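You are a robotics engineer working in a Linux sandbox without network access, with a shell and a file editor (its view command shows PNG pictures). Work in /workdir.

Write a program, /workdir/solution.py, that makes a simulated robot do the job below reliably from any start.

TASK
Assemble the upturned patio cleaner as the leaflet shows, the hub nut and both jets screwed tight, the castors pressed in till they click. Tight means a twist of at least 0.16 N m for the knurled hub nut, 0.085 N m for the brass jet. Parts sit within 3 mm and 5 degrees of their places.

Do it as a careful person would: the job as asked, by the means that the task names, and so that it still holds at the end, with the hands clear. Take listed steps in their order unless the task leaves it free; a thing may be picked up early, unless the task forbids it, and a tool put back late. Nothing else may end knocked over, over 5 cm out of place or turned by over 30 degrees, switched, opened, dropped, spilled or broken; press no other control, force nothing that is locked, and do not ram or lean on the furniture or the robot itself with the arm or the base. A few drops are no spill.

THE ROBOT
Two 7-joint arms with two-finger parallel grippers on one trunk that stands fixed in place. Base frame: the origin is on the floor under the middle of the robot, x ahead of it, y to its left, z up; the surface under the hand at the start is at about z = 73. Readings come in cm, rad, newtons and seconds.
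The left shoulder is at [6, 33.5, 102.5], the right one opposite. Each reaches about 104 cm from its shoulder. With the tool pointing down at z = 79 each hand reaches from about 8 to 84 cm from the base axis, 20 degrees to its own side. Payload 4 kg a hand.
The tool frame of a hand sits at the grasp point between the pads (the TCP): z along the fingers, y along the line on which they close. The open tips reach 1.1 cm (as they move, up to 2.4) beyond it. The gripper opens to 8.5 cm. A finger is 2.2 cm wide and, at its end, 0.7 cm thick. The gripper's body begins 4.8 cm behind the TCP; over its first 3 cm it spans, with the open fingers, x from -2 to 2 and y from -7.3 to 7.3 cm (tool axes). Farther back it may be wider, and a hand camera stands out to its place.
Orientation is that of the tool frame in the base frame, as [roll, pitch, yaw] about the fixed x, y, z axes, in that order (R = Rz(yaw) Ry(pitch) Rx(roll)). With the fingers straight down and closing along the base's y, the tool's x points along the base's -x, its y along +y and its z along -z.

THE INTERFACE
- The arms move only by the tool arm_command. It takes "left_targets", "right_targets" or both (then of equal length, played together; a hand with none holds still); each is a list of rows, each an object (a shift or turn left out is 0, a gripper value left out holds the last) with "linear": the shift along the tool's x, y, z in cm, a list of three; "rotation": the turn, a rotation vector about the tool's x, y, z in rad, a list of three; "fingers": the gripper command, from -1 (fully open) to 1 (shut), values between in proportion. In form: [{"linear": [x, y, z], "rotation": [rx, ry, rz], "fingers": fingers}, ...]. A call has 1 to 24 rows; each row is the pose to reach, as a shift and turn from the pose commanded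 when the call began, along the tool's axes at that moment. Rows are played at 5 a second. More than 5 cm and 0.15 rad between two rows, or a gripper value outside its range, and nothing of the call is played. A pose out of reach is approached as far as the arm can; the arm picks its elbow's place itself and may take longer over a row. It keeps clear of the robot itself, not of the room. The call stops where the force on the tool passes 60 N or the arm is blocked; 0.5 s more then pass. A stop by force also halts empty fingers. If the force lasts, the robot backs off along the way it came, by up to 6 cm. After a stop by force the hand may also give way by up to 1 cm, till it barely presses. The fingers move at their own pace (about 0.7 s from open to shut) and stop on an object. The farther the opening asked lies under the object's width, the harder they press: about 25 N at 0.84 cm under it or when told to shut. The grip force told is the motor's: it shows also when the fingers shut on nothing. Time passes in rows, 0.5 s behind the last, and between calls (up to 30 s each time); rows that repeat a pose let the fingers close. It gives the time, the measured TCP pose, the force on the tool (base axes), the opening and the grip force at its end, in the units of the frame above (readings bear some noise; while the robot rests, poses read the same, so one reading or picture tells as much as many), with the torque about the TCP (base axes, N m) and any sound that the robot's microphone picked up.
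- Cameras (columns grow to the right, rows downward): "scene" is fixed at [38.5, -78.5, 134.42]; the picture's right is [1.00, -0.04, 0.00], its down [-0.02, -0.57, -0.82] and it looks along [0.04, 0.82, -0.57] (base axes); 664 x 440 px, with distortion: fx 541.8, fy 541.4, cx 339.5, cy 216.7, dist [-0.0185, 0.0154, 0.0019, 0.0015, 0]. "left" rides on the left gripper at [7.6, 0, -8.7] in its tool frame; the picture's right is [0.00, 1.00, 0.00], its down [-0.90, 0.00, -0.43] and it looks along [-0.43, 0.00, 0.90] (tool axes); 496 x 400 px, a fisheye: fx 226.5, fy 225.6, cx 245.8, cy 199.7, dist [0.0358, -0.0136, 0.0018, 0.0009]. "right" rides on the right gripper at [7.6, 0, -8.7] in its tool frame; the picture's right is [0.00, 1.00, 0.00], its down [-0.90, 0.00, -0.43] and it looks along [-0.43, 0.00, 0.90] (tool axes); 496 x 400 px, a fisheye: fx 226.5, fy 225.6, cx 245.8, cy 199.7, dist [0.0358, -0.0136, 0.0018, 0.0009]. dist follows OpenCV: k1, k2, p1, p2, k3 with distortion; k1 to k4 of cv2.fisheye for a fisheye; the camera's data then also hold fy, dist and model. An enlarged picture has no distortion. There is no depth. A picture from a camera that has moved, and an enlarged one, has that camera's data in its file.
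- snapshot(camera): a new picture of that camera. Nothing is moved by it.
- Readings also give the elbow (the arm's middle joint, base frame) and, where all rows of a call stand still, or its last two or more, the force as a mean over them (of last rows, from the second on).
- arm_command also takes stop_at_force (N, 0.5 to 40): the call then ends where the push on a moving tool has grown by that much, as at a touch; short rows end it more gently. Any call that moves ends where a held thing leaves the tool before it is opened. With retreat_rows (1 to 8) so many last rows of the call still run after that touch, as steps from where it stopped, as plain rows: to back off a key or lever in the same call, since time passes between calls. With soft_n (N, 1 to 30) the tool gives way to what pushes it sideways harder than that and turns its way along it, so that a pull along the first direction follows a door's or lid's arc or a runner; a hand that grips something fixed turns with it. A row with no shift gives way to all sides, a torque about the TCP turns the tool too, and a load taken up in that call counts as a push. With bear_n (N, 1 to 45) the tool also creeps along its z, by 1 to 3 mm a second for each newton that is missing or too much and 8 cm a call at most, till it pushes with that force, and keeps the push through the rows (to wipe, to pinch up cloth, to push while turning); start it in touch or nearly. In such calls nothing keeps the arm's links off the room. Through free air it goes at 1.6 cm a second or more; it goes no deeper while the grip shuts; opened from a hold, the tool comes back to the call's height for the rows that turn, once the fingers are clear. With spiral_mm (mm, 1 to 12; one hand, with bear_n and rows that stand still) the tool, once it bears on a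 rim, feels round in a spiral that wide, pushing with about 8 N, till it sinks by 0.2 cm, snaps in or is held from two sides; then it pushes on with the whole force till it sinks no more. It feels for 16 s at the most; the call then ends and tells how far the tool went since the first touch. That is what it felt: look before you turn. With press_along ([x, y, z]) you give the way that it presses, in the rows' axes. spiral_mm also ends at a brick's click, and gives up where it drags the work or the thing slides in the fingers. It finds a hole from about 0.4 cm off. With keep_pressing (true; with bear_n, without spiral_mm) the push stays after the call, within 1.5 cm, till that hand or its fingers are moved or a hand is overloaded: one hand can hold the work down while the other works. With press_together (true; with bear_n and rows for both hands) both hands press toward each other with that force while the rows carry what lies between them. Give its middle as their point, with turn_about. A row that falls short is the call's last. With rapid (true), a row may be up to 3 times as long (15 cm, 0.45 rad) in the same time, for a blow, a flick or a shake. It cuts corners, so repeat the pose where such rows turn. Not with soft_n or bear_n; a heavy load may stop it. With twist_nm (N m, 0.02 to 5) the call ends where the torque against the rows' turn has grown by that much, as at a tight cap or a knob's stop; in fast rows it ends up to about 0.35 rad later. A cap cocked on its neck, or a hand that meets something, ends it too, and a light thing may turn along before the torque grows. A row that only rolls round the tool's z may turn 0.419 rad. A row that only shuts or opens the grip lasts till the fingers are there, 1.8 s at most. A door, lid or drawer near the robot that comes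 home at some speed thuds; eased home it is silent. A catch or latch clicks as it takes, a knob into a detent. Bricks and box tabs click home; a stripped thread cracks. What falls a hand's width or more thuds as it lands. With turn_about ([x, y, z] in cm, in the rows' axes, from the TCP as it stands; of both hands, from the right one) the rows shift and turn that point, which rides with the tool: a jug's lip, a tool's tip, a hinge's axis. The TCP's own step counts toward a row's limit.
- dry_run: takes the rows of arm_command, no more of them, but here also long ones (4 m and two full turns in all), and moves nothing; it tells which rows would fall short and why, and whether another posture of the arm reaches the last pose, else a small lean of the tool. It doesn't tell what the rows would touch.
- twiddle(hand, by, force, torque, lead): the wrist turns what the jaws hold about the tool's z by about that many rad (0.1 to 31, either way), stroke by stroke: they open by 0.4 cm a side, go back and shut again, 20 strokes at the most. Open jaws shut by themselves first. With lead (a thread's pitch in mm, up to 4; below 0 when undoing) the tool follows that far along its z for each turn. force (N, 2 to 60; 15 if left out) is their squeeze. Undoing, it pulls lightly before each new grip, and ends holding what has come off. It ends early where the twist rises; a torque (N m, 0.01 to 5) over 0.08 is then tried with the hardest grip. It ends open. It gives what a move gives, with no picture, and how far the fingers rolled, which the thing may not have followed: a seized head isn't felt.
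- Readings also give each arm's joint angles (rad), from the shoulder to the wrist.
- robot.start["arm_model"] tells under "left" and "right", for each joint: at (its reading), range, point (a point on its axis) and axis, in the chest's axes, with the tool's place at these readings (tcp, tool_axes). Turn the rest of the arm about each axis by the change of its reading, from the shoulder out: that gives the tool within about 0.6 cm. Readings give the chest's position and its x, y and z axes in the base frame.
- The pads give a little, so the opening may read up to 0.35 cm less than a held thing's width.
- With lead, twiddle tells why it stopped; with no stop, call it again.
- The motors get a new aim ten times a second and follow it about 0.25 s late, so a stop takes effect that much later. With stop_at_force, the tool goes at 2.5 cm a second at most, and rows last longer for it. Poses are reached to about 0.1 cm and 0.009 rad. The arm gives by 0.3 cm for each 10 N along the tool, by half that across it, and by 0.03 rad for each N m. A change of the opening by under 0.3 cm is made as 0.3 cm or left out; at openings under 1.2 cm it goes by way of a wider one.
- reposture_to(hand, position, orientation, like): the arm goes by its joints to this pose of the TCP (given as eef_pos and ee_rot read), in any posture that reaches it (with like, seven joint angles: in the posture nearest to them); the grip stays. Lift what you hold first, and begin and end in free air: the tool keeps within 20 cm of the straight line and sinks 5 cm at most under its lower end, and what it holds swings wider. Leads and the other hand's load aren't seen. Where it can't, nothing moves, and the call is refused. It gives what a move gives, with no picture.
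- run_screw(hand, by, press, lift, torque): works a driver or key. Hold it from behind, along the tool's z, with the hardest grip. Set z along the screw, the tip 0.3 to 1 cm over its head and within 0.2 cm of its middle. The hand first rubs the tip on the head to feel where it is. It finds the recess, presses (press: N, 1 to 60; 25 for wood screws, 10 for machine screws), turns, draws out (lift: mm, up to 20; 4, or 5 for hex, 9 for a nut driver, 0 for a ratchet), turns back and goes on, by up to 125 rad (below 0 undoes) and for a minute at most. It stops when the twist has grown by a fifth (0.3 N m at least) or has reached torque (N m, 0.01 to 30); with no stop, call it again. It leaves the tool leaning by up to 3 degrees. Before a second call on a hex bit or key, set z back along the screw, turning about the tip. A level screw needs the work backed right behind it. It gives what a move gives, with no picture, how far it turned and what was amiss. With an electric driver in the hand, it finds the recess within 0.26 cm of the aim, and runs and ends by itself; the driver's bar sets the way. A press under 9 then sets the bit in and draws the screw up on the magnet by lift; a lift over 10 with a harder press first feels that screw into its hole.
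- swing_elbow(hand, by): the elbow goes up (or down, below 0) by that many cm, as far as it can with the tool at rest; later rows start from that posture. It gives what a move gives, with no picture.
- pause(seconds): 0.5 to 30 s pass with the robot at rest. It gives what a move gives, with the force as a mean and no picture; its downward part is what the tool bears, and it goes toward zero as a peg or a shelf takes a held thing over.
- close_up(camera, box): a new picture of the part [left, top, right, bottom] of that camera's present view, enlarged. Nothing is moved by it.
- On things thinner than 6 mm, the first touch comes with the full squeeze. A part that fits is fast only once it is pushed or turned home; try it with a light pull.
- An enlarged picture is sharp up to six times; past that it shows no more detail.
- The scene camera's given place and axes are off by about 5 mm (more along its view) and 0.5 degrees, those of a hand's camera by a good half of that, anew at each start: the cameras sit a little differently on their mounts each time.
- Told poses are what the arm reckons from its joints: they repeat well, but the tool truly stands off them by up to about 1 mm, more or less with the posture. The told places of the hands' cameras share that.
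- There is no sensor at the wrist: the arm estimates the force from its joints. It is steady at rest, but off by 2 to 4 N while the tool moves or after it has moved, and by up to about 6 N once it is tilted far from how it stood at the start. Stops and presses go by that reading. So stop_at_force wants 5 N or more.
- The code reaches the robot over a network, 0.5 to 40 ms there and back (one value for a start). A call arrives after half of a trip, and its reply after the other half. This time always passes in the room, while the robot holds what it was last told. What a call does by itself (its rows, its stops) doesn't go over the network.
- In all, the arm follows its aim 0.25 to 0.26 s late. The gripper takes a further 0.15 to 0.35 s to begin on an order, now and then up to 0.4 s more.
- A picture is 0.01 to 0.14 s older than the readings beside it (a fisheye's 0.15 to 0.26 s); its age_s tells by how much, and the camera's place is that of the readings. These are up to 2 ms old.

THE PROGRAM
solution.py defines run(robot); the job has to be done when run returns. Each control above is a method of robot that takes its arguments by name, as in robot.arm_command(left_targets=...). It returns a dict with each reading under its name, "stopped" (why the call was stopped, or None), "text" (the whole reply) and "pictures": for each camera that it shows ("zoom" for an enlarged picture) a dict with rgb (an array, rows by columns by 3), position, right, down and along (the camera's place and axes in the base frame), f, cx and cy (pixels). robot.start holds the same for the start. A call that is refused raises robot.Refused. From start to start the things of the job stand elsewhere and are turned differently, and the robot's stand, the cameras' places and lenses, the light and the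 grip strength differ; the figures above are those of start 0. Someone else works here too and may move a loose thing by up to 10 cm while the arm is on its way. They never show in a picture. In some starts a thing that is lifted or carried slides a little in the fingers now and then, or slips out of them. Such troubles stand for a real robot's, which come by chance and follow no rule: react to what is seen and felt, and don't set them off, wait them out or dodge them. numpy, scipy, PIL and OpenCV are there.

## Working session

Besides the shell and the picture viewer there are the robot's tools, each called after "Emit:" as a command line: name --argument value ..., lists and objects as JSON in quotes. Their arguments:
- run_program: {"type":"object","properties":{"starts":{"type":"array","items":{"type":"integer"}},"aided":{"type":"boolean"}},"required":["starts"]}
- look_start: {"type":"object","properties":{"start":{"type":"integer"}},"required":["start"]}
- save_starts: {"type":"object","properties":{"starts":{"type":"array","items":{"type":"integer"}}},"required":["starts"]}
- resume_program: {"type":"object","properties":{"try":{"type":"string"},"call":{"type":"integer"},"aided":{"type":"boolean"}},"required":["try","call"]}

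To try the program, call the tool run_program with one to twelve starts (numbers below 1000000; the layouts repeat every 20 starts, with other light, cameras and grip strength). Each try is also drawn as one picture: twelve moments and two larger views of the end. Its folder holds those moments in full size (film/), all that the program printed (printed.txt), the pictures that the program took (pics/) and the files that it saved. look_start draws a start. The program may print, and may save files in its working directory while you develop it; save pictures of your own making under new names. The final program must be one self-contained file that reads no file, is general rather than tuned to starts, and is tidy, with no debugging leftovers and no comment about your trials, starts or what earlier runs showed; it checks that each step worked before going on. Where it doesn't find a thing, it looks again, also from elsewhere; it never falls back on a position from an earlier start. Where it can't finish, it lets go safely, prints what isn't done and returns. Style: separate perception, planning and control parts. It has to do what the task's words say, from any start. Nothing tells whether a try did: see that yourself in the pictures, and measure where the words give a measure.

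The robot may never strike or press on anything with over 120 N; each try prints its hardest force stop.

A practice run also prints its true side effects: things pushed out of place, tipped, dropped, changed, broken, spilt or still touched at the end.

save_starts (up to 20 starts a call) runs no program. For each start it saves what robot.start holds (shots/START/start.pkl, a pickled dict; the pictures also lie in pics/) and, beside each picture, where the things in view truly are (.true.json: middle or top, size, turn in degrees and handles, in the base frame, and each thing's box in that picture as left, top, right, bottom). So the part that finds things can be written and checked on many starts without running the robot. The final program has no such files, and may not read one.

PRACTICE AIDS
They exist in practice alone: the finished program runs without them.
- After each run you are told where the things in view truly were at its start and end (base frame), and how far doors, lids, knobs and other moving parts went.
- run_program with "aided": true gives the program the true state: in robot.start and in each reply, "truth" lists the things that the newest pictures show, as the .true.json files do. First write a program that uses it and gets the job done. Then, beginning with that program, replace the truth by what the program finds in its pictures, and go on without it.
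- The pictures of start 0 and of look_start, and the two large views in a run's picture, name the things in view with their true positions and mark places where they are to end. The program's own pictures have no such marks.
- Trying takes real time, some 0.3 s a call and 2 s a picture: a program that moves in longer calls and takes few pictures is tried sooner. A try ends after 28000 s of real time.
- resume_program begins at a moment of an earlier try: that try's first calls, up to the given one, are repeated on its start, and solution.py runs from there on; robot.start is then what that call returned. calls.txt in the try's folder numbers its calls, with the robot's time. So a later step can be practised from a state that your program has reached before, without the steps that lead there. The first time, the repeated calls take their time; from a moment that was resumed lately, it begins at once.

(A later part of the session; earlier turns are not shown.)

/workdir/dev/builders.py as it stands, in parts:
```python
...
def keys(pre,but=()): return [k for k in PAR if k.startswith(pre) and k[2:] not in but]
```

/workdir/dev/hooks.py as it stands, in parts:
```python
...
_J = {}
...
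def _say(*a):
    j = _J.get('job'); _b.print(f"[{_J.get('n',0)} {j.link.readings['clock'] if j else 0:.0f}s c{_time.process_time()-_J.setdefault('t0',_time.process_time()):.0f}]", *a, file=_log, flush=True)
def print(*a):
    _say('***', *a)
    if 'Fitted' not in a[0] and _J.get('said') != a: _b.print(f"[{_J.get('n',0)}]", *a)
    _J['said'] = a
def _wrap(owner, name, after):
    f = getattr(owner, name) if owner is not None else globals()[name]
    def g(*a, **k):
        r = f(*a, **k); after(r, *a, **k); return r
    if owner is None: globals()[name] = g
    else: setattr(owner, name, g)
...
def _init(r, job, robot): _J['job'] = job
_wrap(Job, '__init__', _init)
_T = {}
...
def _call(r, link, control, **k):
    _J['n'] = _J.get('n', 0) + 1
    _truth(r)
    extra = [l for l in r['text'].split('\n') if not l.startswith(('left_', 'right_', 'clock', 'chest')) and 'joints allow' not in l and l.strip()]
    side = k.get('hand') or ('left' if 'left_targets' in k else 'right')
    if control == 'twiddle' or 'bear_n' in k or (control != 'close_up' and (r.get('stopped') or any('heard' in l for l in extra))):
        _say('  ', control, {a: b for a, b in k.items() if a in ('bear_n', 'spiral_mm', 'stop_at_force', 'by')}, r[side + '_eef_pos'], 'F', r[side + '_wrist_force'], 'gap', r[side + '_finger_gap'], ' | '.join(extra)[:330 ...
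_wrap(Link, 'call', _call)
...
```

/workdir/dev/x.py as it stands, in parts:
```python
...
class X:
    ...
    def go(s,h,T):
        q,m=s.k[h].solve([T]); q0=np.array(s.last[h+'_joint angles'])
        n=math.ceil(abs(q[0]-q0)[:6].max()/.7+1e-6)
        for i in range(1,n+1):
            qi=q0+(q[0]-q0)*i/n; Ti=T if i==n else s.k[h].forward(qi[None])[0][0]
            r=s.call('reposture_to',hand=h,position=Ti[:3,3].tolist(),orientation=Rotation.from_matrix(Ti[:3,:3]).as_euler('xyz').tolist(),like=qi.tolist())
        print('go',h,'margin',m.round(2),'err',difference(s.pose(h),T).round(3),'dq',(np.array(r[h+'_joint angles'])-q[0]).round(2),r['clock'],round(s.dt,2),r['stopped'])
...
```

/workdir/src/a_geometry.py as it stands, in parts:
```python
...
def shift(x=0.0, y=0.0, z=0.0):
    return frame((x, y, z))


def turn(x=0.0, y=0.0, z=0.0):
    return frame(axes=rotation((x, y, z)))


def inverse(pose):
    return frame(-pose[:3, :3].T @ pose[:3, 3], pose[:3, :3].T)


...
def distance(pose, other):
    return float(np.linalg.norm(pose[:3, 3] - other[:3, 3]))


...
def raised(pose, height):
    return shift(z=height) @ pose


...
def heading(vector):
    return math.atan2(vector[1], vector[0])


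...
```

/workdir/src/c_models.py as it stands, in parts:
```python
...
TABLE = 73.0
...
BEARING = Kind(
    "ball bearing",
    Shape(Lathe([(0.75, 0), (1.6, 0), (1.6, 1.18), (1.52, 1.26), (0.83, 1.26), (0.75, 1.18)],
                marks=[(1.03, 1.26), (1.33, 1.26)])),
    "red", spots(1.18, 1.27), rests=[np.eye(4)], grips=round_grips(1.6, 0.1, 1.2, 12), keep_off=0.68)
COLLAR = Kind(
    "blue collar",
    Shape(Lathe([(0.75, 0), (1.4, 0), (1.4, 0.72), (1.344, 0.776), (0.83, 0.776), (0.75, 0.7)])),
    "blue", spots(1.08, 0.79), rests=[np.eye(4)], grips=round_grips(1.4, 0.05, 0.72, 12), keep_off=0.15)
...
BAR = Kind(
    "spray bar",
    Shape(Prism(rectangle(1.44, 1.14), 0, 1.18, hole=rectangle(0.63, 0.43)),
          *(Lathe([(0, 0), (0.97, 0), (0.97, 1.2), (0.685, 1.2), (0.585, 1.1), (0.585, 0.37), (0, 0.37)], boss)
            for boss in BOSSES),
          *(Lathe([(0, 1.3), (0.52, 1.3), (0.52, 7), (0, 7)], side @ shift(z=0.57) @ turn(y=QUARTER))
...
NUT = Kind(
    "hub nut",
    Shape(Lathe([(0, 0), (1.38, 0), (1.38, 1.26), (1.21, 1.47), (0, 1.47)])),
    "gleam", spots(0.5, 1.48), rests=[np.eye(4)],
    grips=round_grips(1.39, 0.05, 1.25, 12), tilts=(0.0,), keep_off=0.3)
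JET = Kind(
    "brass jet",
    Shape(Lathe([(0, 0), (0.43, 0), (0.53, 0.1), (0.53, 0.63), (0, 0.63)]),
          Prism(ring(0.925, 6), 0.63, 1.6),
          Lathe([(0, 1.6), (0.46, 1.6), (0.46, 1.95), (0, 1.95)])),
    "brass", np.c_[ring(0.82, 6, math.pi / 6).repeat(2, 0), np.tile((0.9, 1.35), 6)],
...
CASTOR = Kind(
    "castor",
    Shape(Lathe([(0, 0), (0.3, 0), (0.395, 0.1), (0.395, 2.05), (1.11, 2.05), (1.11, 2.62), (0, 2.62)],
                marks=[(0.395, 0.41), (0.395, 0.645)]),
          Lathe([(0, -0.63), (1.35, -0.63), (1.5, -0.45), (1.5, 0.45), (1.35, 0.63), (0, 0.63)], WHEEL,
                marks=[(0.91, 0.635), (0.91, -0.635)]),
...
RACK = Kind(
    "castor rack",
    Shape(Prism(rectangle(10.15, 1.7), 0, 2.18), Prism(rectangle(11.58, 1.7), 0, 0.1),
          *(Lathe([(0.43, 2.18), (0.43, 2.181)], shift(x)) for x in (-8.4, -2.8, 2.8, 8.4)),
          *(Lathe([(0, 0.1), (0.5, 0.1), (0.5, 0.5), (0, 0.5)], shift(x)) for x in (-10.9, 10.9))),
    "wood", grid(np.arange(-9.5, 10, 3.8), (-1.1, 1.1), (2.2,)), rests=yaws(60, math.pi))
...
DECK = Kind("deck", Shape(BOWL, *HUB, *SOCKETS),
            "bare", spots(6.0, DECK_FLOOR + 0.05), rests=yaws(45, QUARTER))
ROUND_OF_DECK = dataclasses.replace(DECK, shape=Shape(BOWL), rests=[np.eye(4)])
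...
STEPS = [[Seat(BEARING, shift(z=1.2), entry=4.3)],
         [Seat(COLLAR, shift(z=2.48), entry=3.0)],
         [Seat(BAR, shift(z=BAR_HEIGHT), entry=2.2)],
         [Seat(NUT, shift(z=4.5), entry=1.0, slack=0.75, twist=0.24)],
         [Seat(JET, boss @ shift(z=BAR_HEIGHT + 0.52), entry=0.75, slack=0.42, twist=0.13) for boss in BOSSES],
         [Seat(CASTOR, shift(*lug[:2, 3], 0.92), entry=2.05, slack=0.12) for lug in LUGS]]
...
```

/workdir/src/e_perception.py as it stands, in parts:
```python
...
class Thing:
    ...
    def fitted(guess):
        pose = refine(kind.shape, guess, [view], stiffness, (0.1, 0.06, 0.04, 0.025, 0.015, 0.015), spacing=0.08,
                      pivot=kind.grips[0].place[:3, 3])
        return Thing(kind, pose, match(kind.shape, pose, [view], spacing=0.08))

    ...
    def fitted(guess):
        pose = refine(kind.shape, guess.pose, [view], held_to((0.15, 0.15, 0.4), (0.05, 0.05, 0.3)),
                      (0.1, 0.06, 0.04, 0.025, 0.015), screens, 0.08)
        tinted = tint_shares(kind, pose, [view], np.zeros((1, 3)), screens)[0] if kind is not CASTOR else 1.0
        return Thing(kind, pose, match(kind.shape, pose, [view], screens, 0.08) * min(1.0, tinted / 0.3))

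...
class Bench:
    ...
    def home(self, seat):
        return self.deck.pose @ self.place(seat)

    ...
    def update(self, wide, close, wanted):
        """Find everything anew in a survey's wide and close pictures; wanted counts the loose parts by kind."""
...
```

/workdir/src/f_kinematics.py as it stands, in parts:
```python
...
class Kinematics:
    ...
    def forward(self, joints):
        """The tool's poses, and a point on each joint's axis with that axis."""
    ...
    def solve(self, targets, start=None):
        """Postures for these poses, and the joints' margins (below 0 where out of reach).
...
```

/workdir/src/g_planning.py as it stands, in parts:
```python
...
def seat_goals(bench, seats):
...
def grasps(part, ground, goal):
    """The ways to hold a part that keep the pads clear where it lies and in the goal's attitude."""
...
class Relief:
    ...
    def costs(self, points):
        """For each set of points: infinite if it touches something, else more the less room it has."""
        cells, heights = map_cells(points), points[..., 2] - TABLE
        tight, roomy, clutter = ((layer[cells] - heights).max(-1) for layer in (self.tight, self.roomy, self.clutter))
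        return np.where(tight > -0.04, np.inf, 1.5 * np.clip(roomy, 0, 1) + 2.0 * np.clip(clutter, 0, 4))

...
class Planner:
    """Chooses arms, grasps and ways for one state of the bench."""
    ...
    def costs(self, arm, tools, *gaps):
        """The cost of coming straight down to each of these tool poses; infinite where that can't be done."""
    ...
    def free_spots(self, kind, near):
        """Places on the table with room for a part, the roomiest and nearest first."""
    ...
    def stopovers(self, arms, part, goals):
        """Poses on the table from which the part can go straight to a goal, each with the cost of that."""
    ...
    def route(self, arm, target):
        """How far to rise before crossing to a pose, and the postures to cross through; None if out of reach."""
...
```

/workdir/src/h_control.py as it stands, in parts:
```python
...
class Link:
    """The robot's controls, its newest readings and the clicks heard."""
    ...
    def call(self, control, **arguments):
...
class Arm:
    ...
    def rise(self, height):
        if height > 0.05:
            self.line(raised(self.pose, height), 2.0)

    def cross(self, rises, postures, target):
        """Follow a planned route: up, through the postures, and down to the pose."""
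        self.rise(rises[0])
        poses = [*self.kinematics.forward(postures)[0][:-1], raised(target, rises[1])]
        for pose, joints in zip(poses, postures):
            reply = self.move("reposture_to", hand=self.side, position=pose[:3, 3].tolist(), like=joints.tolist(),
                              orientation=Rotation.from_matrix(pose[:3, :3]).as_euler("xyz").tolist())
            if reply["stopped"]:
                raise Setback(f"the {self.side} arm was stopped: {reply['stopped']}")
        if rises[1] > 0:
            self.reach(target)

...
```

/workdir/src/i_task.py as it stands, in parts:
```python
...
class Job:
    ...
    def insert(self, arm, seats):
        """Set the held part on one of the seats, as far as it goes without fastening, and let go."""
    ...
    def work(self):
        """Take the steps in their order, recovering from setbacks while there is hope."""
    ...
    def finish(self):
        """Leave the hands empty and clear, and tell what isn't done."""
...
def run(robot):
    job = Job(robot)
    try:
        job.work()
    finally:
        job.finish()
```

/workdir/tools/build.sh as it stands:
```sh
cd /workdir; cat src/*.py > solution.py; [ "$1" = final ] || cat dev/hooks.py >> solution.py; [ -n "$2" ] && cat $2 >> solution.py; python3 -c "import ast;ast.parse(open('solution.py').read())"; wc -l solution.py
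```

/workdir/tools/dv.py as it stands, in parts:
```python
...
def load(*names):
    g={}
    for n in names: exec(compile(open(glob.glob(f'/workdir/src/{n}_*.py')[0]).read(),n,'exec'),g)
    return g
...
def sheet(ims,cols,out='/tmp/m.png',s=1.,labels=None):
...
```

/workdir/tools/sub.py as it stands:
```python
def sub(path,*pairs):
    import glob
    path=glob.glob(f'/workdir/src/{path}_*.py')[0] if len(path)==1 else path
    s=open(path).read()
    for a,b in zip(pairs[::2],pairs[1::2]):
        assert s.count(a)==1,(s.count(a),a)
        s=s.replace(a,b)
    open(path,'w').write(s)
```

View /tmp/m.png

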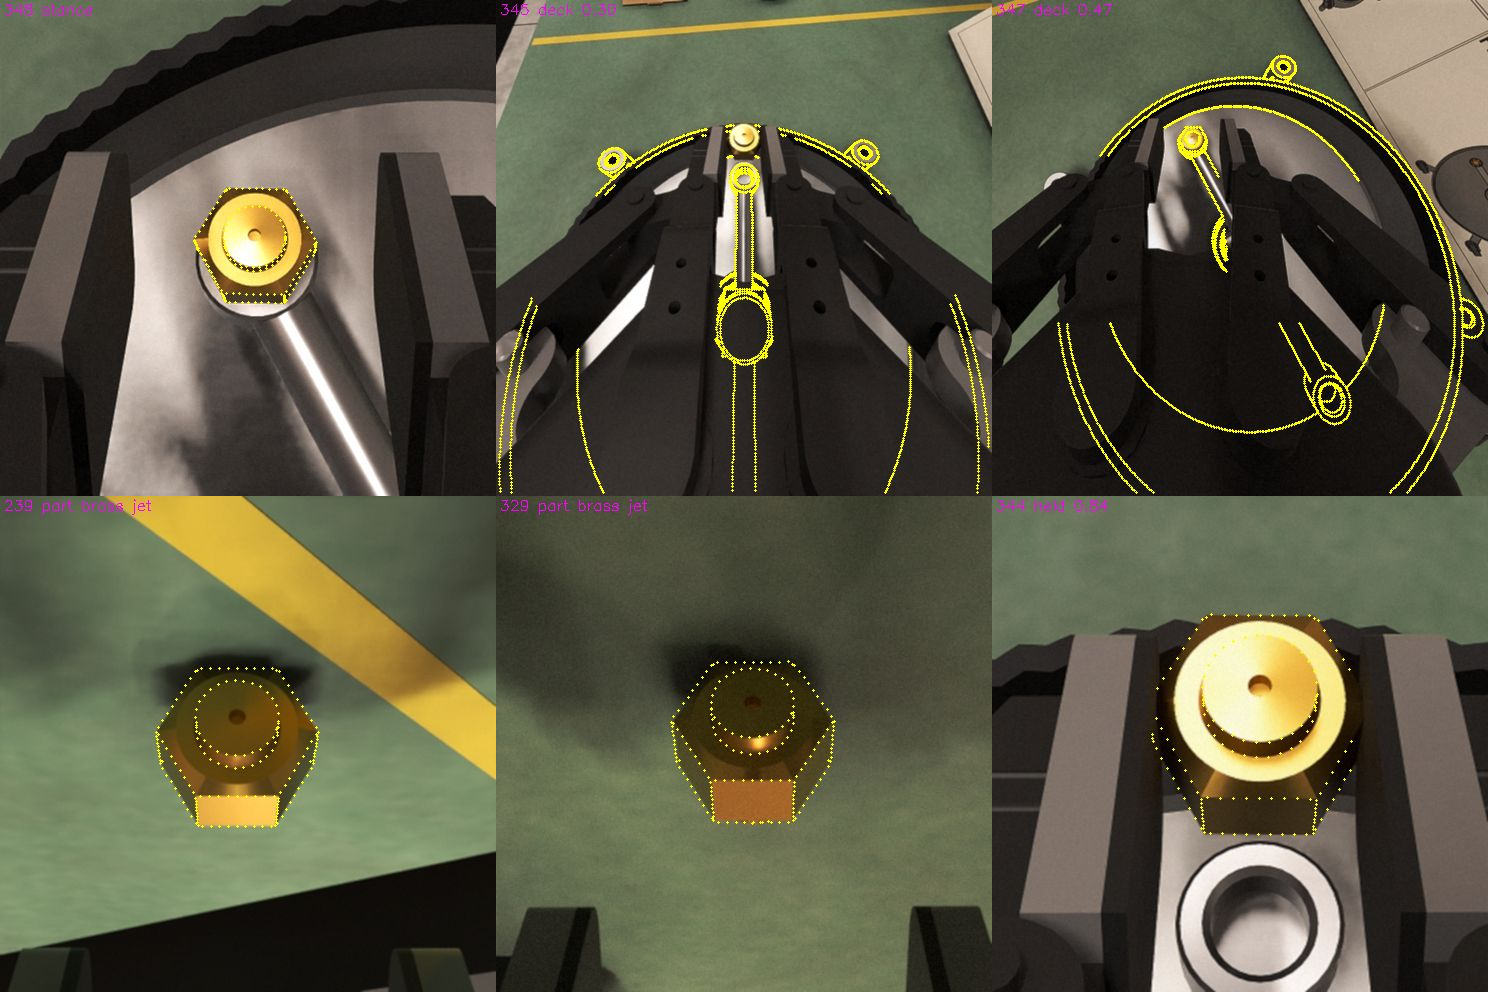

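```bash
cd /workdir; df -h . | tail -1; ls runs/017_start7/pics | grep png | sed -n '100,135p' | tr '\n' ' '; sed -n '236,245p' runs/017_start7/calls.txt; for s in 4 6 8; do grep -h -B3 "refused: it" runs/017_start$s/log.txt | head -4 | cut -c1-200; done
```

```text
/dev/vda        252G  3.9G   78G   5% /
283_zoom.png 284_zoom.png 285_zoom.png 288_zoom.png 289_zoom.png 290_zoom.png 291_zoom.png 292_zoom.png 296_zoom.png 297_zoom.png 298_zoom.png 299_zoom.png 300_zoom.png 303_zoom.png 304_zoom.png 305_zoom.png 306_zoom.png 307_zoom.png 314_zoom.png 315_zoom.png 316_zoom.png 317_zoom.png 318_zoom.png 321_zoom.png 322_zoom.png 323_zoom.png 324_zoom.png 325_zoom.png 328_zoom.png 329_zoom.png 330_zoom.png 331_zoom.png 332_zoom.png 335_zoom.png 336_zoom.png 337_zoom.png 236 491.8 s arm_command
237 493.3 s arm_command
238 494.3 s pause
239 494.3 s close_up
240 495.8 s arm_command
241 497.5 s arm_command
242 499.0 s arm_command
243 500.7 s arm_command
244 502.6 s reposture_to
245 504.5 s reposture_to
[305 695s c79] CHOOSE brass jet [58.02 25.04 73.81] right cost 2.60 grasp 1.51 spare 1.4 pick tilt 35d camyaw -90 place tilt 55u camyaw 89 [43.54 15.97 76.83] seat
[314 714s c79]  part brass jet s0.87 [-0.07 -0.02  0.    0.    0.   -0.01]
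[318 720s c79]  part brass jet s0.86 [ 0.02 -0.09 -0.01  0.    0.    0.  ]
[323 727s c79] *** Setback: reposture_to was refused: it found no way there; nothing moved
[529 1107s c139] CHOOSE castor [35.94 -6.09 73.95] right cost 2.59 grasp 1.29 spare 1.4 pick tilt 45d camyaw -65 place tilt 48u camyaw 105 [63.02 -1.38 73.89] seat
[535 1119s c139]  part castor s0.83 [-0.15  0.01 -0.01 -0.01  0.   -0.  ]
[539 1125s c139]  part castor s0.82 [-0.05  0.04  0.   -0.    0.    0.  ]
[543 1131s c139] *** Setback: reposture_to was refused: it found no way there; nothing moved
[450 957s c119] CHOOSE castor [ 62.98 -31.84  73.93] left cost 2.54 grasp 1.40 spare 1.4 pick tilt 45u camyaw -104 place tilt 48d camyaw 75 [59.75  4.32 73.97] seat
[456 966s c119]  part castor s0.85 [-0.02 -0.03  0.03  0.03 -0.01  0.01]
[460 972s c119]  part castor s0.86 [-0.03  0.03  0.02 -0.    0.01  0.  ]
[465 979s c119] *** Setback: reposture_to was refused: it found no way there; nothing moved
```

```bash
cd /workdir; cat > tools/crop.py <<'E'
import sys,glob,json,pickle,numpy as np,cv2
sys.path.insert(0,'/workdir/tools'); import dv
G=dv.load('a','b','c','d','e')
def views(run,lo=0,hi=9999):
    out=[]
    for f in sorted(glob.glob(f'/workdir/runs/{run}/pics/*_zoom.json'),key=lambda f:int(f.split('/')[-1].split('_')[0])):
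        n=int(f.split('/')[-1].split('_')[0])
        if lo<=n<=hi:
            j=json.load(open(f)); j['file']=f[:-5]+'.png'; j['n']=n; out.append(j)
    return out
def V(j,mount=None):
    j=dict(j); j['rgb']=cv2.imread(j['file'])[:,:,::-1]; return G['View'](j,mount)
def crop(run,p,lo=0,hi=70,r=7):
    p=np.array(p,float); best=None
    for j in views(run,lo,hi):
        T=G['camera_pose'](j); l=G['apply'](G['inverse'](T),p); u=j['f']*l[:2]/l[2]+[j['cx'],j['cy']]
        m=min(u[0],u[1],2*j['cx']-u[0],2*j['cy']-u[1])*l[2]/j['f']
        sc=min(m,4)*10+j['f']/l[2]/10-np.hypot(*(T[:2,3]-p[:2]))*.3
        if best is None or sc>best[0]: best=(sc,j,u,j['f']/l[2])
    _,j,u,s=best; im=cv2.imread(j['file']); k=200/(r*s)
    return cv2.warpAffine(im,np.array([[k,0,200-k*u[0]],[0,k,200-k*u[1]]]),(400,400),flags=cv2.INTER_CUBIC)
E
python3 - <<'E'
import sys;sys.path.insert(0,'/workdir/tools')
from crop import *
print(list(views('017_start0',0,10)[0].keys()))
L=[('0',(59.3,-17.4,74)),('1',(59.1,-9.2,74)),('1',(36.1,-10.2,74)),('8',(45,-20,74)),('6',(68.2,-0.5,74)),('7',(33.3,-13.5,74)),('7',(48.3,-14.8,74)),('4',(51.4,-6.5,75))]
dv.sheet([crop('017_start'+s,p) for s,p in L],4,labels=L)
E
```

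```text
['position', 'right', 'down', 'along', 'f', 'cx', 'cy', 'age_s', 'file', 'n']
```

View /tmp/m.png

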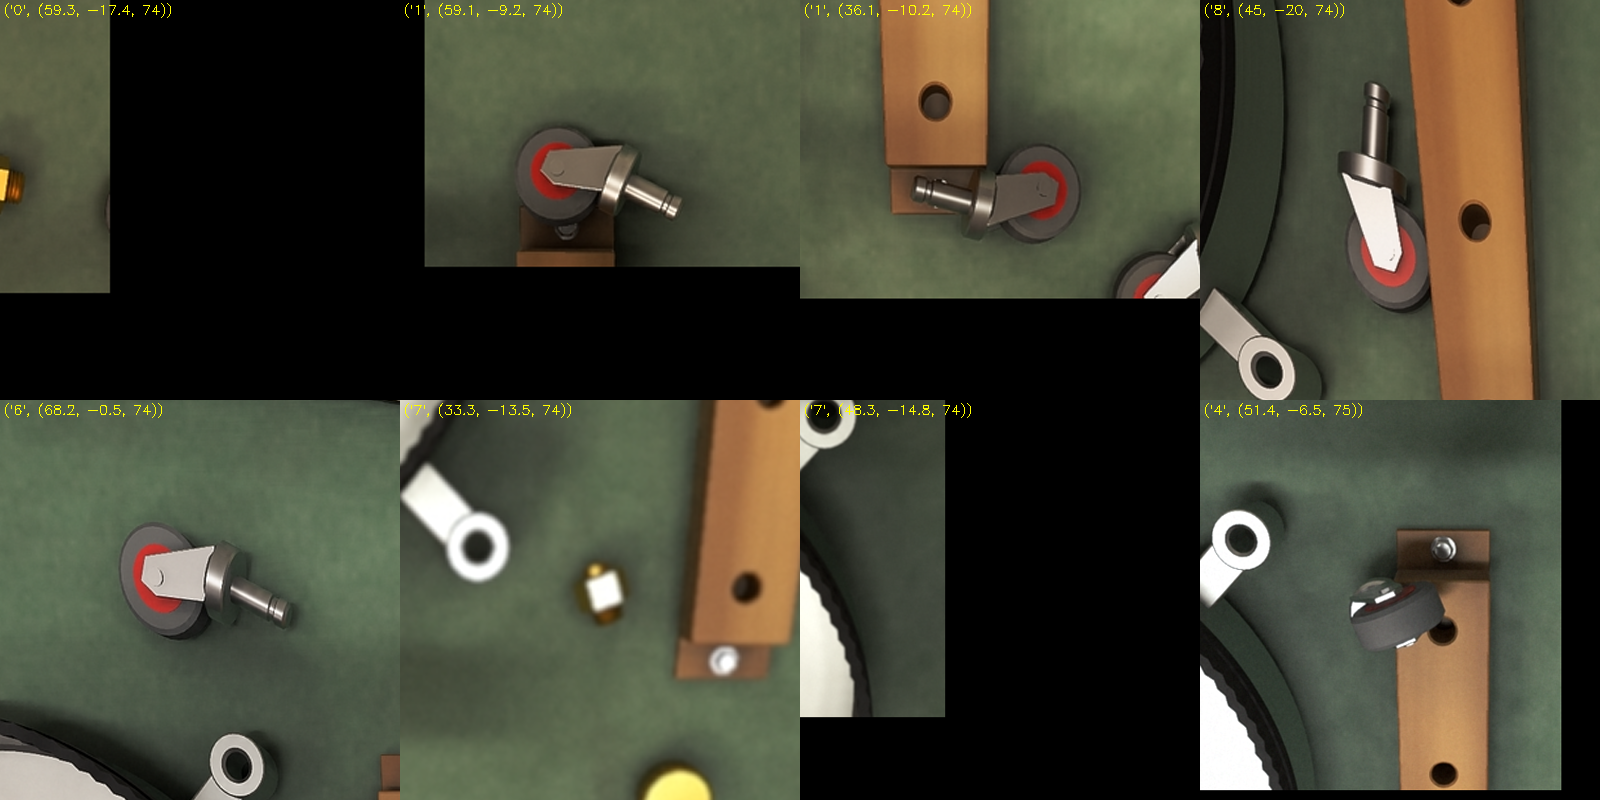

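```bash
cd /workdir; cat > tools/pl.py <<'E'
import sys,glob,pickle,types,time,math,numpy as np
sys.path.insert(0,'/workdir/tools')
np.set_printoptions(suppress=True,precision=2,linewidth=200)
M=types.ModuleType('sol'); sys.modules['sol']=M
for f in sorted(glob.glob('/workdir/src/*.py')): exec(compile(open(f).read(),f,'exec'),M.__dict__)
globals().update({k:v for k,v in M.__dict__.items() if not k.startswith('__')})
KINDS={k.name:k for k in M.__dict__.values() if isinstance(k,Kind) and k is not ROUND_OF_DECK}
def job(run,n=None):
    s=int(run.split('start')[1])%20
    fs=sorted(glob.glob(f'/workdir/runs/{run}/bench*.pkl'),key=lambda f:int(f.split('bench')[1][:-4]))
    f=fs[0] if n is None else min(fs,key=lambda f:abs(int(f.split('bench')[1][:-4])-n))
    d=pickle.load(open(f,'rb'))
    J=Job(types.SimpleNamespace(start=pickle.load(open(f'/workdir/shots/{s}/start.pkl','rb'))))
    b=J.bench; b.clutter=d['clutter'].astype(np.float32)
    for name,pose,score in d['things']:
        t=Thing(KINDS[name],pose,score)
        if name=='deck': b.deck=t
        elif name=='castor rack': b.rack=[t]
        elif score==1:
            seat=min((s for st in STEPS for s in st if s.kind is t.kind),key=lambda s:distance(b.home(s),pose))
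            b.fitted[seat]=inverse(b.home(seat))@pose; J.done.add(seat)
        else: b.loose.append(t)
    for a in J.arms: a.mount=d['mounts'][a.side]
    return J
def tl(T): return f"tilt {math.degrees(math.acos(np.clip(-T[2,2],-1,1))):.0f}{'u' if T[2,0]>0 else 'd'} yaw {math.degrees(heading(T[:3,0])):.0f}"
E
python3 - <<'E'
import sys;sys.path.insert(0,'/workdir/tools')
from pl import *
J=job('017_start6',764); b=J.bench
print([(t.kind.name,t.middle,round(t.score,2)) for t in b.loose])
part=b.loose[0]; seats=[s for s in STEPS[5] if s not in J.done]; goals=seat_goals(b,seats)
P=Planner(b,part,seats)
print(P.free_spots(CASTOR,part.middle)); st=P.stopovers(J.arms,part,goals); print(len(st))
opts=list(grasps(part,TABLE,st[0].pose if st else goals[0].pose))
for a in J.arms:
    print(a.side,P.costs(a,[part.pose@g.tool for g in opts],3.,3.7), [tl(part.pose@g.tool) for g in opts])
print(b.clutter[300:420:5,350])
print(J.arms[0].kinematics.limits)
# refusals
for side,A,B in [(1,((58,25,86),35,'d',-90),((43.5,16,86),55,'u',89)),(1,((36,-6,86),45,'d',-65),((63,-1.4,86),48,'u',105)),(0,((63,-32,86),45,'u',-104),((59.7,4.3,86),48,'d',75))]:
    a=J.arms[side]
    Ts=[]
    for p,t,ud,y in (A,B):
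        T=shift(*p)@turn(z=math.radians(y)+math.pi)@turn(y=math.pi)@turn(y=math.radians(t)*(1 if ud=='u' else -1))
        if (T[2,0]>0)!=(ud=='u'): T=T@turn(y=-2*math.radians(t)*(1 if ud=='u' else -1))
        Ts.append(T)
    j,m=a.kinematics.solve(Ts); print([tl(T) for T in Ts]); print(j,m)
    print(a.kinematics.forward(np.linspace(j[0],j[1],7))[0][:,:3,3].T)
E
```

```text
[('castor', array([68.36,  5.34, 73.9 ]), np.float64(0.72))]
[array([64., 28., 73.]), array([ 64., -18.,  73.]), array([53., 28., 73.]), array([43., 29., 73.]), array([ 64., -29.,  73.])]
6
left [inf inf inf inf inf inf inf inf inf inf inf inf inf inf inf inf inf inf] ['tilt 7d yaw -116', 'tilt 18d yaw -114', 'tilt 18u yaw -118', 'tilt 35d yaw -111', 'tilt 35u yaw -120', 'tilt 45d yaw -109', 'tilt 45u yaw -122', 'tilt 55d yaw -106', 'tilt 55u yaw -125', 'tilt 7u yaw 64', 'tilt 18d yaw 62', 'tilt 18u yaw 66', 'tilt 35d yaw 60', 'tilt 35u yaw 69', 'tilt 45d yaw 58', 'tilt 45u yaw 71', 'tilt 55d yaw 55', 'tilt 55u yaw 74']
right [inf inf inf inf inf inf inf inf inf inf inf inf inf inf inf inf inf inf] ['tilt 7d yaw -116', 'tilt 18d yaw -114', 'tilt 18u yaw -118', 'tilt 35d yaw -111', 'tilt 35u yaw -120', 'tilt 45d yaw -109', 'tilt 45u yaw -122', 'tilt 55d yaw -106', 'tilt 55u yaw -125', 'tilt 7u yaw 64', 'tilt 18d yaw 62', 'tilt 18u yaw 66', 'tilt 35d yaw 60', 'tilt 35u yaw 69', 'tilt 45d yaw 58', 'tilt 45u yaw 71', 'tilt 55d yaw 55', 'tilt 55u yaw 74']
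[ 0.    0.    0.    0.    0.    0.    0.    0.    0.    0.    0.    0.    0.    0.    0.    0.58  2.32  3.48  5.22  6.38  8.12  9.28 11.02 12.18]
[[-3.05  3.05]
 [-2.2   2.2 ]
 [-3.05  3.05]
 [ 0.03  2.53]
 [-3.05  3.05]
 [-2.04  2.04]
 [-3.05  3.05]]
['tilt 35d yaw -90', 'tilt 55u yaw 89']
[[ 0.48  1.11 -0.51  0.89 -0.04  0.81 -2.18]
 [-0.04  1.11 -1.01  1.86  0.16 -0.02  1.04]] [0.85 0.67]
[[58.   56.9  55.08 52.7  49.9  46.8  43.5 ]
 [25.   23.07 21.39 19.93 18.63 17.36 16.  ]
 [86.   83.65 82.21 81.74 82.25 83.69 86.  ]]
['tilt 45d yaw -65', 'tilt 48u yaw 105']
[[-0.27  0.78 -0.67  2.   -0.51  0.7  -0.97]
 [-0.08  1.14 -0.57  1.04 -0.36  1.12  1.81]] [0.53 0.92]
[[36.   41.21 46.18 50.87 55.25 59.3  63.  ]
 [-6.   -4.42 -3.21 -2.32 -1.75 -1.45 -1.4 ]
 [86.   86.32 86.53 86.62 86.55 86.35 86.  ]]
['tilt 45u yaw -104', 'tilt 48d yaw 75']
[[ 0.69  1.63 -0.59 -0.32 -0.13  1.51  1.21]
 [-0.16  1.07 -0.57  1.23 -0.39  1.06 -1.26]] [-1.    0.99]
[[ 60.81  64.01  65.99  66.62  65.81  63.51  59.7 ]
 [-30.25 -25.93 -20.71 -14.82  -8.49  -2.02   4.3 ]
 [ 85.58  86.07  86.43  86.6   86.57  86.35  86.  ]]
```

```bash
cd /workdir; cat >> dev/hooks.py <<'E'
_SEATS = [s for st in STEPS for s in st]
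_KINDS = {k.name: k for k in (DECK, RACK, BEARING, COLLAR, BAR, NUT, JET, CASTOR)}
def _dump(job):
    b = job.bench; ix = _SEATS.index
    if b.deck is None: return
    _pickle.dump(dict(things=[(t.kind.name, t.pose, float(t.score)) for t in [b.deck, *b.rack, *b.loose]], clutter=b.clutter[::2, ::2].astype(np.float16),
        mounts={a.side: a.mount for a in job.arms}, parked={a.side: a.parked for a in job.arms}, fitted={ix(s): p for s, p in b.fitted.items()}, done=[ix(s) for s in job.done],
        votes=b.key_votes, play=b.bar_play, start=_J.get('start')), open(f"state{_J['n']}.pkl", 'wb'))
def _restore(job, d):
    b = job.bench; b.clutter = d['clutter'].astype(np.float32).repeat(2, 0).repeat(2, 1); b.key_votes = d['votes']; b.bar_play = d['play']
    for name, pose, score in d['things']:
        t = Thing(_KINDS[name], pose, score)
        if t.kind is DECK: b.deck = t
        elif t.kind is RACK: b.rack = [t]
        else: b.loose.append(t)
    b.fitted = {_SEATS[i]: p for i, p in d['fitted'].items()}; job.done = {_SEATS[i] for i in d['done']}
    for a in job.arms: a.mount, a.mount_match, a.parked = d['mounts'][a.side], 1.0, d['parked'][a.side]
_adv = Job.advance
def _advance(job, step):
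    _dump(job); return _adv(job, step)
Job.advance = _advance
def _keep_start(r, job, robot):
    s = dict(robot.start); s.pop('truth', None)
    s['pictures'] = {k: {**p, 'rgb': np.zeros((*p['rgb'].shape[:2], 0), np.uint8)} for k, p in s['pictures'].items()}
    _J['start'] = s
_wrap(Job, '__init__', _keep_start)
_lc = Link.call
def _link_call(link, control, **k):
    try: return _lc(link, control, **k)
    except Setback:
        if control == 'reposture_to': _say('  REFUSED', np.array(k['position']), np.array(k['orientation']), 'like', np.array(k.get('like', 0)), 'from', link.readings[k['hand'] + '_joint angles'], link.readings[k['hand'] + '_eef_pos'])
        raise
Link.call = _link_call
E
cat > tools/res.py <<'E'
# res.py RUN N [body.py] : build a solution that resumes from stateN.pkl (or the bench pkl before N)
import sys,glob,pickle,base64,zlib,os,numpy as np
run,n=sys.argv[1],int(sys.argv[2]); D=f'/workdir/runs/{run}/'
num=lambda f,t:int(f.split(t)[-1][:-4])
fs=[f for f in glob.glob(D+'state*.pkl') if num(f,'state')<=n]
if fs: d=pickle.load(open(max(fs,key=lambda f:num(f,'state')),'rb'))
else:
    sys.path.insert(0,'/workdir/tools'); import pl
    k=max(num(f,'bench') for f in glob.glob(D+'bench*.pkl') if num(f,'bench')<=n); J=pl.job(run,k); b=J.bench
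    S=[s for st in pl.STEPS for s in st]; s=dict(J.link.readings); s.pop('truth',None)
    s['pictures']={k:{**p,'rgb':np.zeros((*p['rgb'].shape[:2],0),np.uint8)} for k,p in s['pictures'].items()}
    d=dict(things=[(t.kind.name,t.pose,float(t.score)) for t in [b.deck,*b.rack,*b.loose]],clutter=b.clutter[::2,::2].astype(np.float16),mounts={a.side:a.mount for a in J.arms},parked={a.side:False for a in J.arms},fitted={S.index(s):p for s,p in b.fitted.items()},done=[S.index(s) for s in J.done],votes=1,play=0,start=s)
body=open(sys.argv[3]).read() if len(sys.argv)>3 else 'def body(job):\n    try: job.work(False)\n    finally: job.finish()\n'
open('/tmp/extra.py','w').write(f'''
import base64 as _64, zlib as _z
_D = _pickle.loads(_z.decompress(_64.b64decode({base64.b64encode(zlib.compress(pickle.dumps(d)))!r})))
{body}
def run(robot):
    import types
    now = robot.start
    job = Job(types.SimpleNamespace(start=_D['start']))
    job.link.robot = robot; job.link.readings = now if 'left_eef_pos' in now else robot.pause(seconds=0.5)
    _J['n'] = {n}
    _restore(job, _D)
    body(job)
''')
os.system('sh /workdir/tools/build.sh dev /tmp/extra.py')
E
python3 - <<'E'
import sys;sys.path.insert(0,'/workdir/tools')
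from sub import sub
sub('i','def work(self):','def work(self, stale=True):','stale, upset = True, False','upset = False')
E
cat > dev/e1.py <<'E'
def body(job):
    a = job.arms[1]; b = job.bench
    _b.print(a.pose.round(2), a.joints, a.gap)
    T = shift(43.5, 16.5, 86) @ turn(z=math.radians(89) + math.pi) @ turn(y=math.pi)
    T = max((T @ turn(y=s * 0.96) for s in (1, -1)), key=lambda T: T[2, 0])
    rises, postures = Planner(b).route(a, T)
    _b.print(rises, postures)
    def tr(pose, like):
        try:
            job.link.call('reposture_to', hand='right', position=pose[:3, 3].tolist(), orientation=Rotation.from_matrix(pose[:3, :3]).as_euler('xyz').tolist(), **({'like': like.tolist()} if like is not None else {}))
            _b.print('ok', a.joints, a.pose[:3, 3]); return True
        except Setback as e: _b.print('refused', like, pose[:3, 3]); return False
    a.rise(rises[0])
    poses = [*a.kinematics.forward(postures)[0][:-1], raised(T, rises[1])]
    if not all(tr(p, j) for p, j in zip(poses, postures)):
        js = np.linspace(a.joints, postures[-1], 7)[1:]
        for p, j in zip(a.kinematics.forward(js)[0], js): tr(p, j)
E
python3 tools/res.py 017_start4 323 dev/e1.py; sed -n '319,326p' runs/017_start4/calls.txt
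```

```text
2071 solution.py
319 721.2 s arm_command
320 723.0 s arm_command
321 724.3 s arm_command
322 726.0 s arm_command
323 727.2 s arm_command
324 732.0 s arm_command
325 734.7 s arm_command
326 736.0 s arm_command
```

Emit:
resume_program --try "017_start4" --call 322

```text
start 4: the program ran to its end; ended at 739 s after 3 calls; force stops 0; side effects: pc jet1 is still touched; picture: runs/018_start4/film.png
truly, at the start (base frame, cm): patio cleaner deck middle [43.7, 8.4, 75.9], turned -90.0 degrees; ball bearing middle [35.4, 34.2, 73.6], turned -16.0 degrees; seal collar middle [40.5, 28.5, 73.4], turned 24.0 degrees; spray bar middle [27.9, 28.7, 73.6], turned -97.0 degrees; knurled hub nut middle [54.9, 34.0, 73.7], turned 27.0 degrees; castor middle [28.7, -8.4, 74.0], turned 135.0 degrees; castor middle [23.5, 5.6, 74.0], turned 126.0 degrees; castor middle [25.1, 14.1, 74.0], turned -141.0 degrees; castor middle [51.4, -6.5, 76.2], turned -67.0 degrees; brass jet middle [24.7, -1.8, 73.8], turned -9.0 degrees; brass jet middle [58.6, 5.1, 73.8], turned 33.0 degrees; grease tin middle [48.5, 42.3, 73.8], turned -75.0 degrees; leaflet middle [73.7, 1.4, 86.3], turned -87.0 degrees; hollow dowel middle [51.5, -24.0, 73.6], turned -90.0 degrees; brown mailer right lid wing middle [48.4, 51.8, 73.1], turned to 0.0 degrees (shut 90.0, open 0.0); brown mailer right inner wall middle [33.7, 43.7, 73.1], turned to -0.0 degrees (shut 90.0, open 0.0)
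truly, at the end (base frame, cm): patio cleaner deck middle [43.4, 8.3, 75.9], turned -90.0 degrees; ball bearing middle [43.4, 8.3, 74.8], turned -16.0 degrees; seal collar middle [43.4, 8.3, 75.9], turned 14.0 degrees; spray bar middle [43.4, 8.3, 76.9], turned -92.0 degrees; knurled hub nut middle [43.4, 8.3, 78.3], turned -3.0 degrees; castor middle [28.7, -8.4, 74.0], turned 135.0 degrees; castor middle [23.5, 5.6, 74.0], turned 126.0 degrees; castor middle [25.1, 14.1, 74.0], turned -141.0 degrees; castor middle [51.4, -6.5, 76.2], turned -67.0 degrees; brass jet middle [43.2, 0.4, 77.7], turned -47.0 degrees; brass jet middle [43.5, 18.5, 90.7], turned 179.0 degrees; brown mailer right outer wall middle [33.7, 49.8, 73.1], turned to -0.0 degrees (shut 90.0, open 0.0); brown mailer right wall top middle [33.7, 46.7, 73.1], turned to -0.0 degrees (shut 90.0, open 0.0); brown mailer right front ear middle [26.4, 51.0, 73.1], turned to -0.0 degrees (shut 90.0, open 0.0); brown mailer right inner wall middle [33.7, 43.7, 73.1], turned to -0.0 degrees (shut 90.0, open 0.0); grease tin middle [48.5, 42.3, 73.8], turned -75.0 degrees
truly, parts that move: brown mailer right lid wing turns from 90 (shut) to 0 (open) degrees: 0 at the start, 0 to 0 on the way, 0 at the end; brown mailer right inner wall turns from 90 (shut) to 0 (open) degrees: -0 at the start, -0 to -0 on the way, -0 at the end; brown mailer right back ear turns from 90 (shut) to 0 (open) degrees: 0 at the start, 0 to 0 on the way, 0 at the end; brown mailer right wall top turns from 90 (shut) to 0 (open) degrees: -0 at the start, -0 to -0 on the way, -0 at the end; brown mailer right outer wall turns from 90 (shut) to 0 (open) degrees: -0 at the start, -0 to -0 on the way, -0 at the end; brown mailer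 right front ear turns from 90 (shut) to 0 (open) degrees: -0 at the start, -0 to -0 on the way, -0 at the end
[[-0.01 -1.    0.01 57.97]
 [-0.82  0.01  0.57 23.44]
 [-0.57  0.   -0.82 85.31]
 [ 0.    0.    0.    1.  ]] [ 0.46  1.09 -0.48  0.96 -0.09  0.77 -2.14] 1.84
[np.float64(7.292212529211511), np.float64(6.279197320236634)] [[ 0.21  0.99 -0.76  1.35 -0.09  0.5  -0.52]
 [-0.05  0.97 -1.05  1.83 -0.08  0.09  1.15]]
ok [ 0.21  0.99 -0.76  1.35 -0.09  0.5  -0.52] [52.37 20.35 89.35]
ok [-0.05  0.98 -1.06  1.83  0.02  0.09  1.06] [43.49 16.54 92.26]
```

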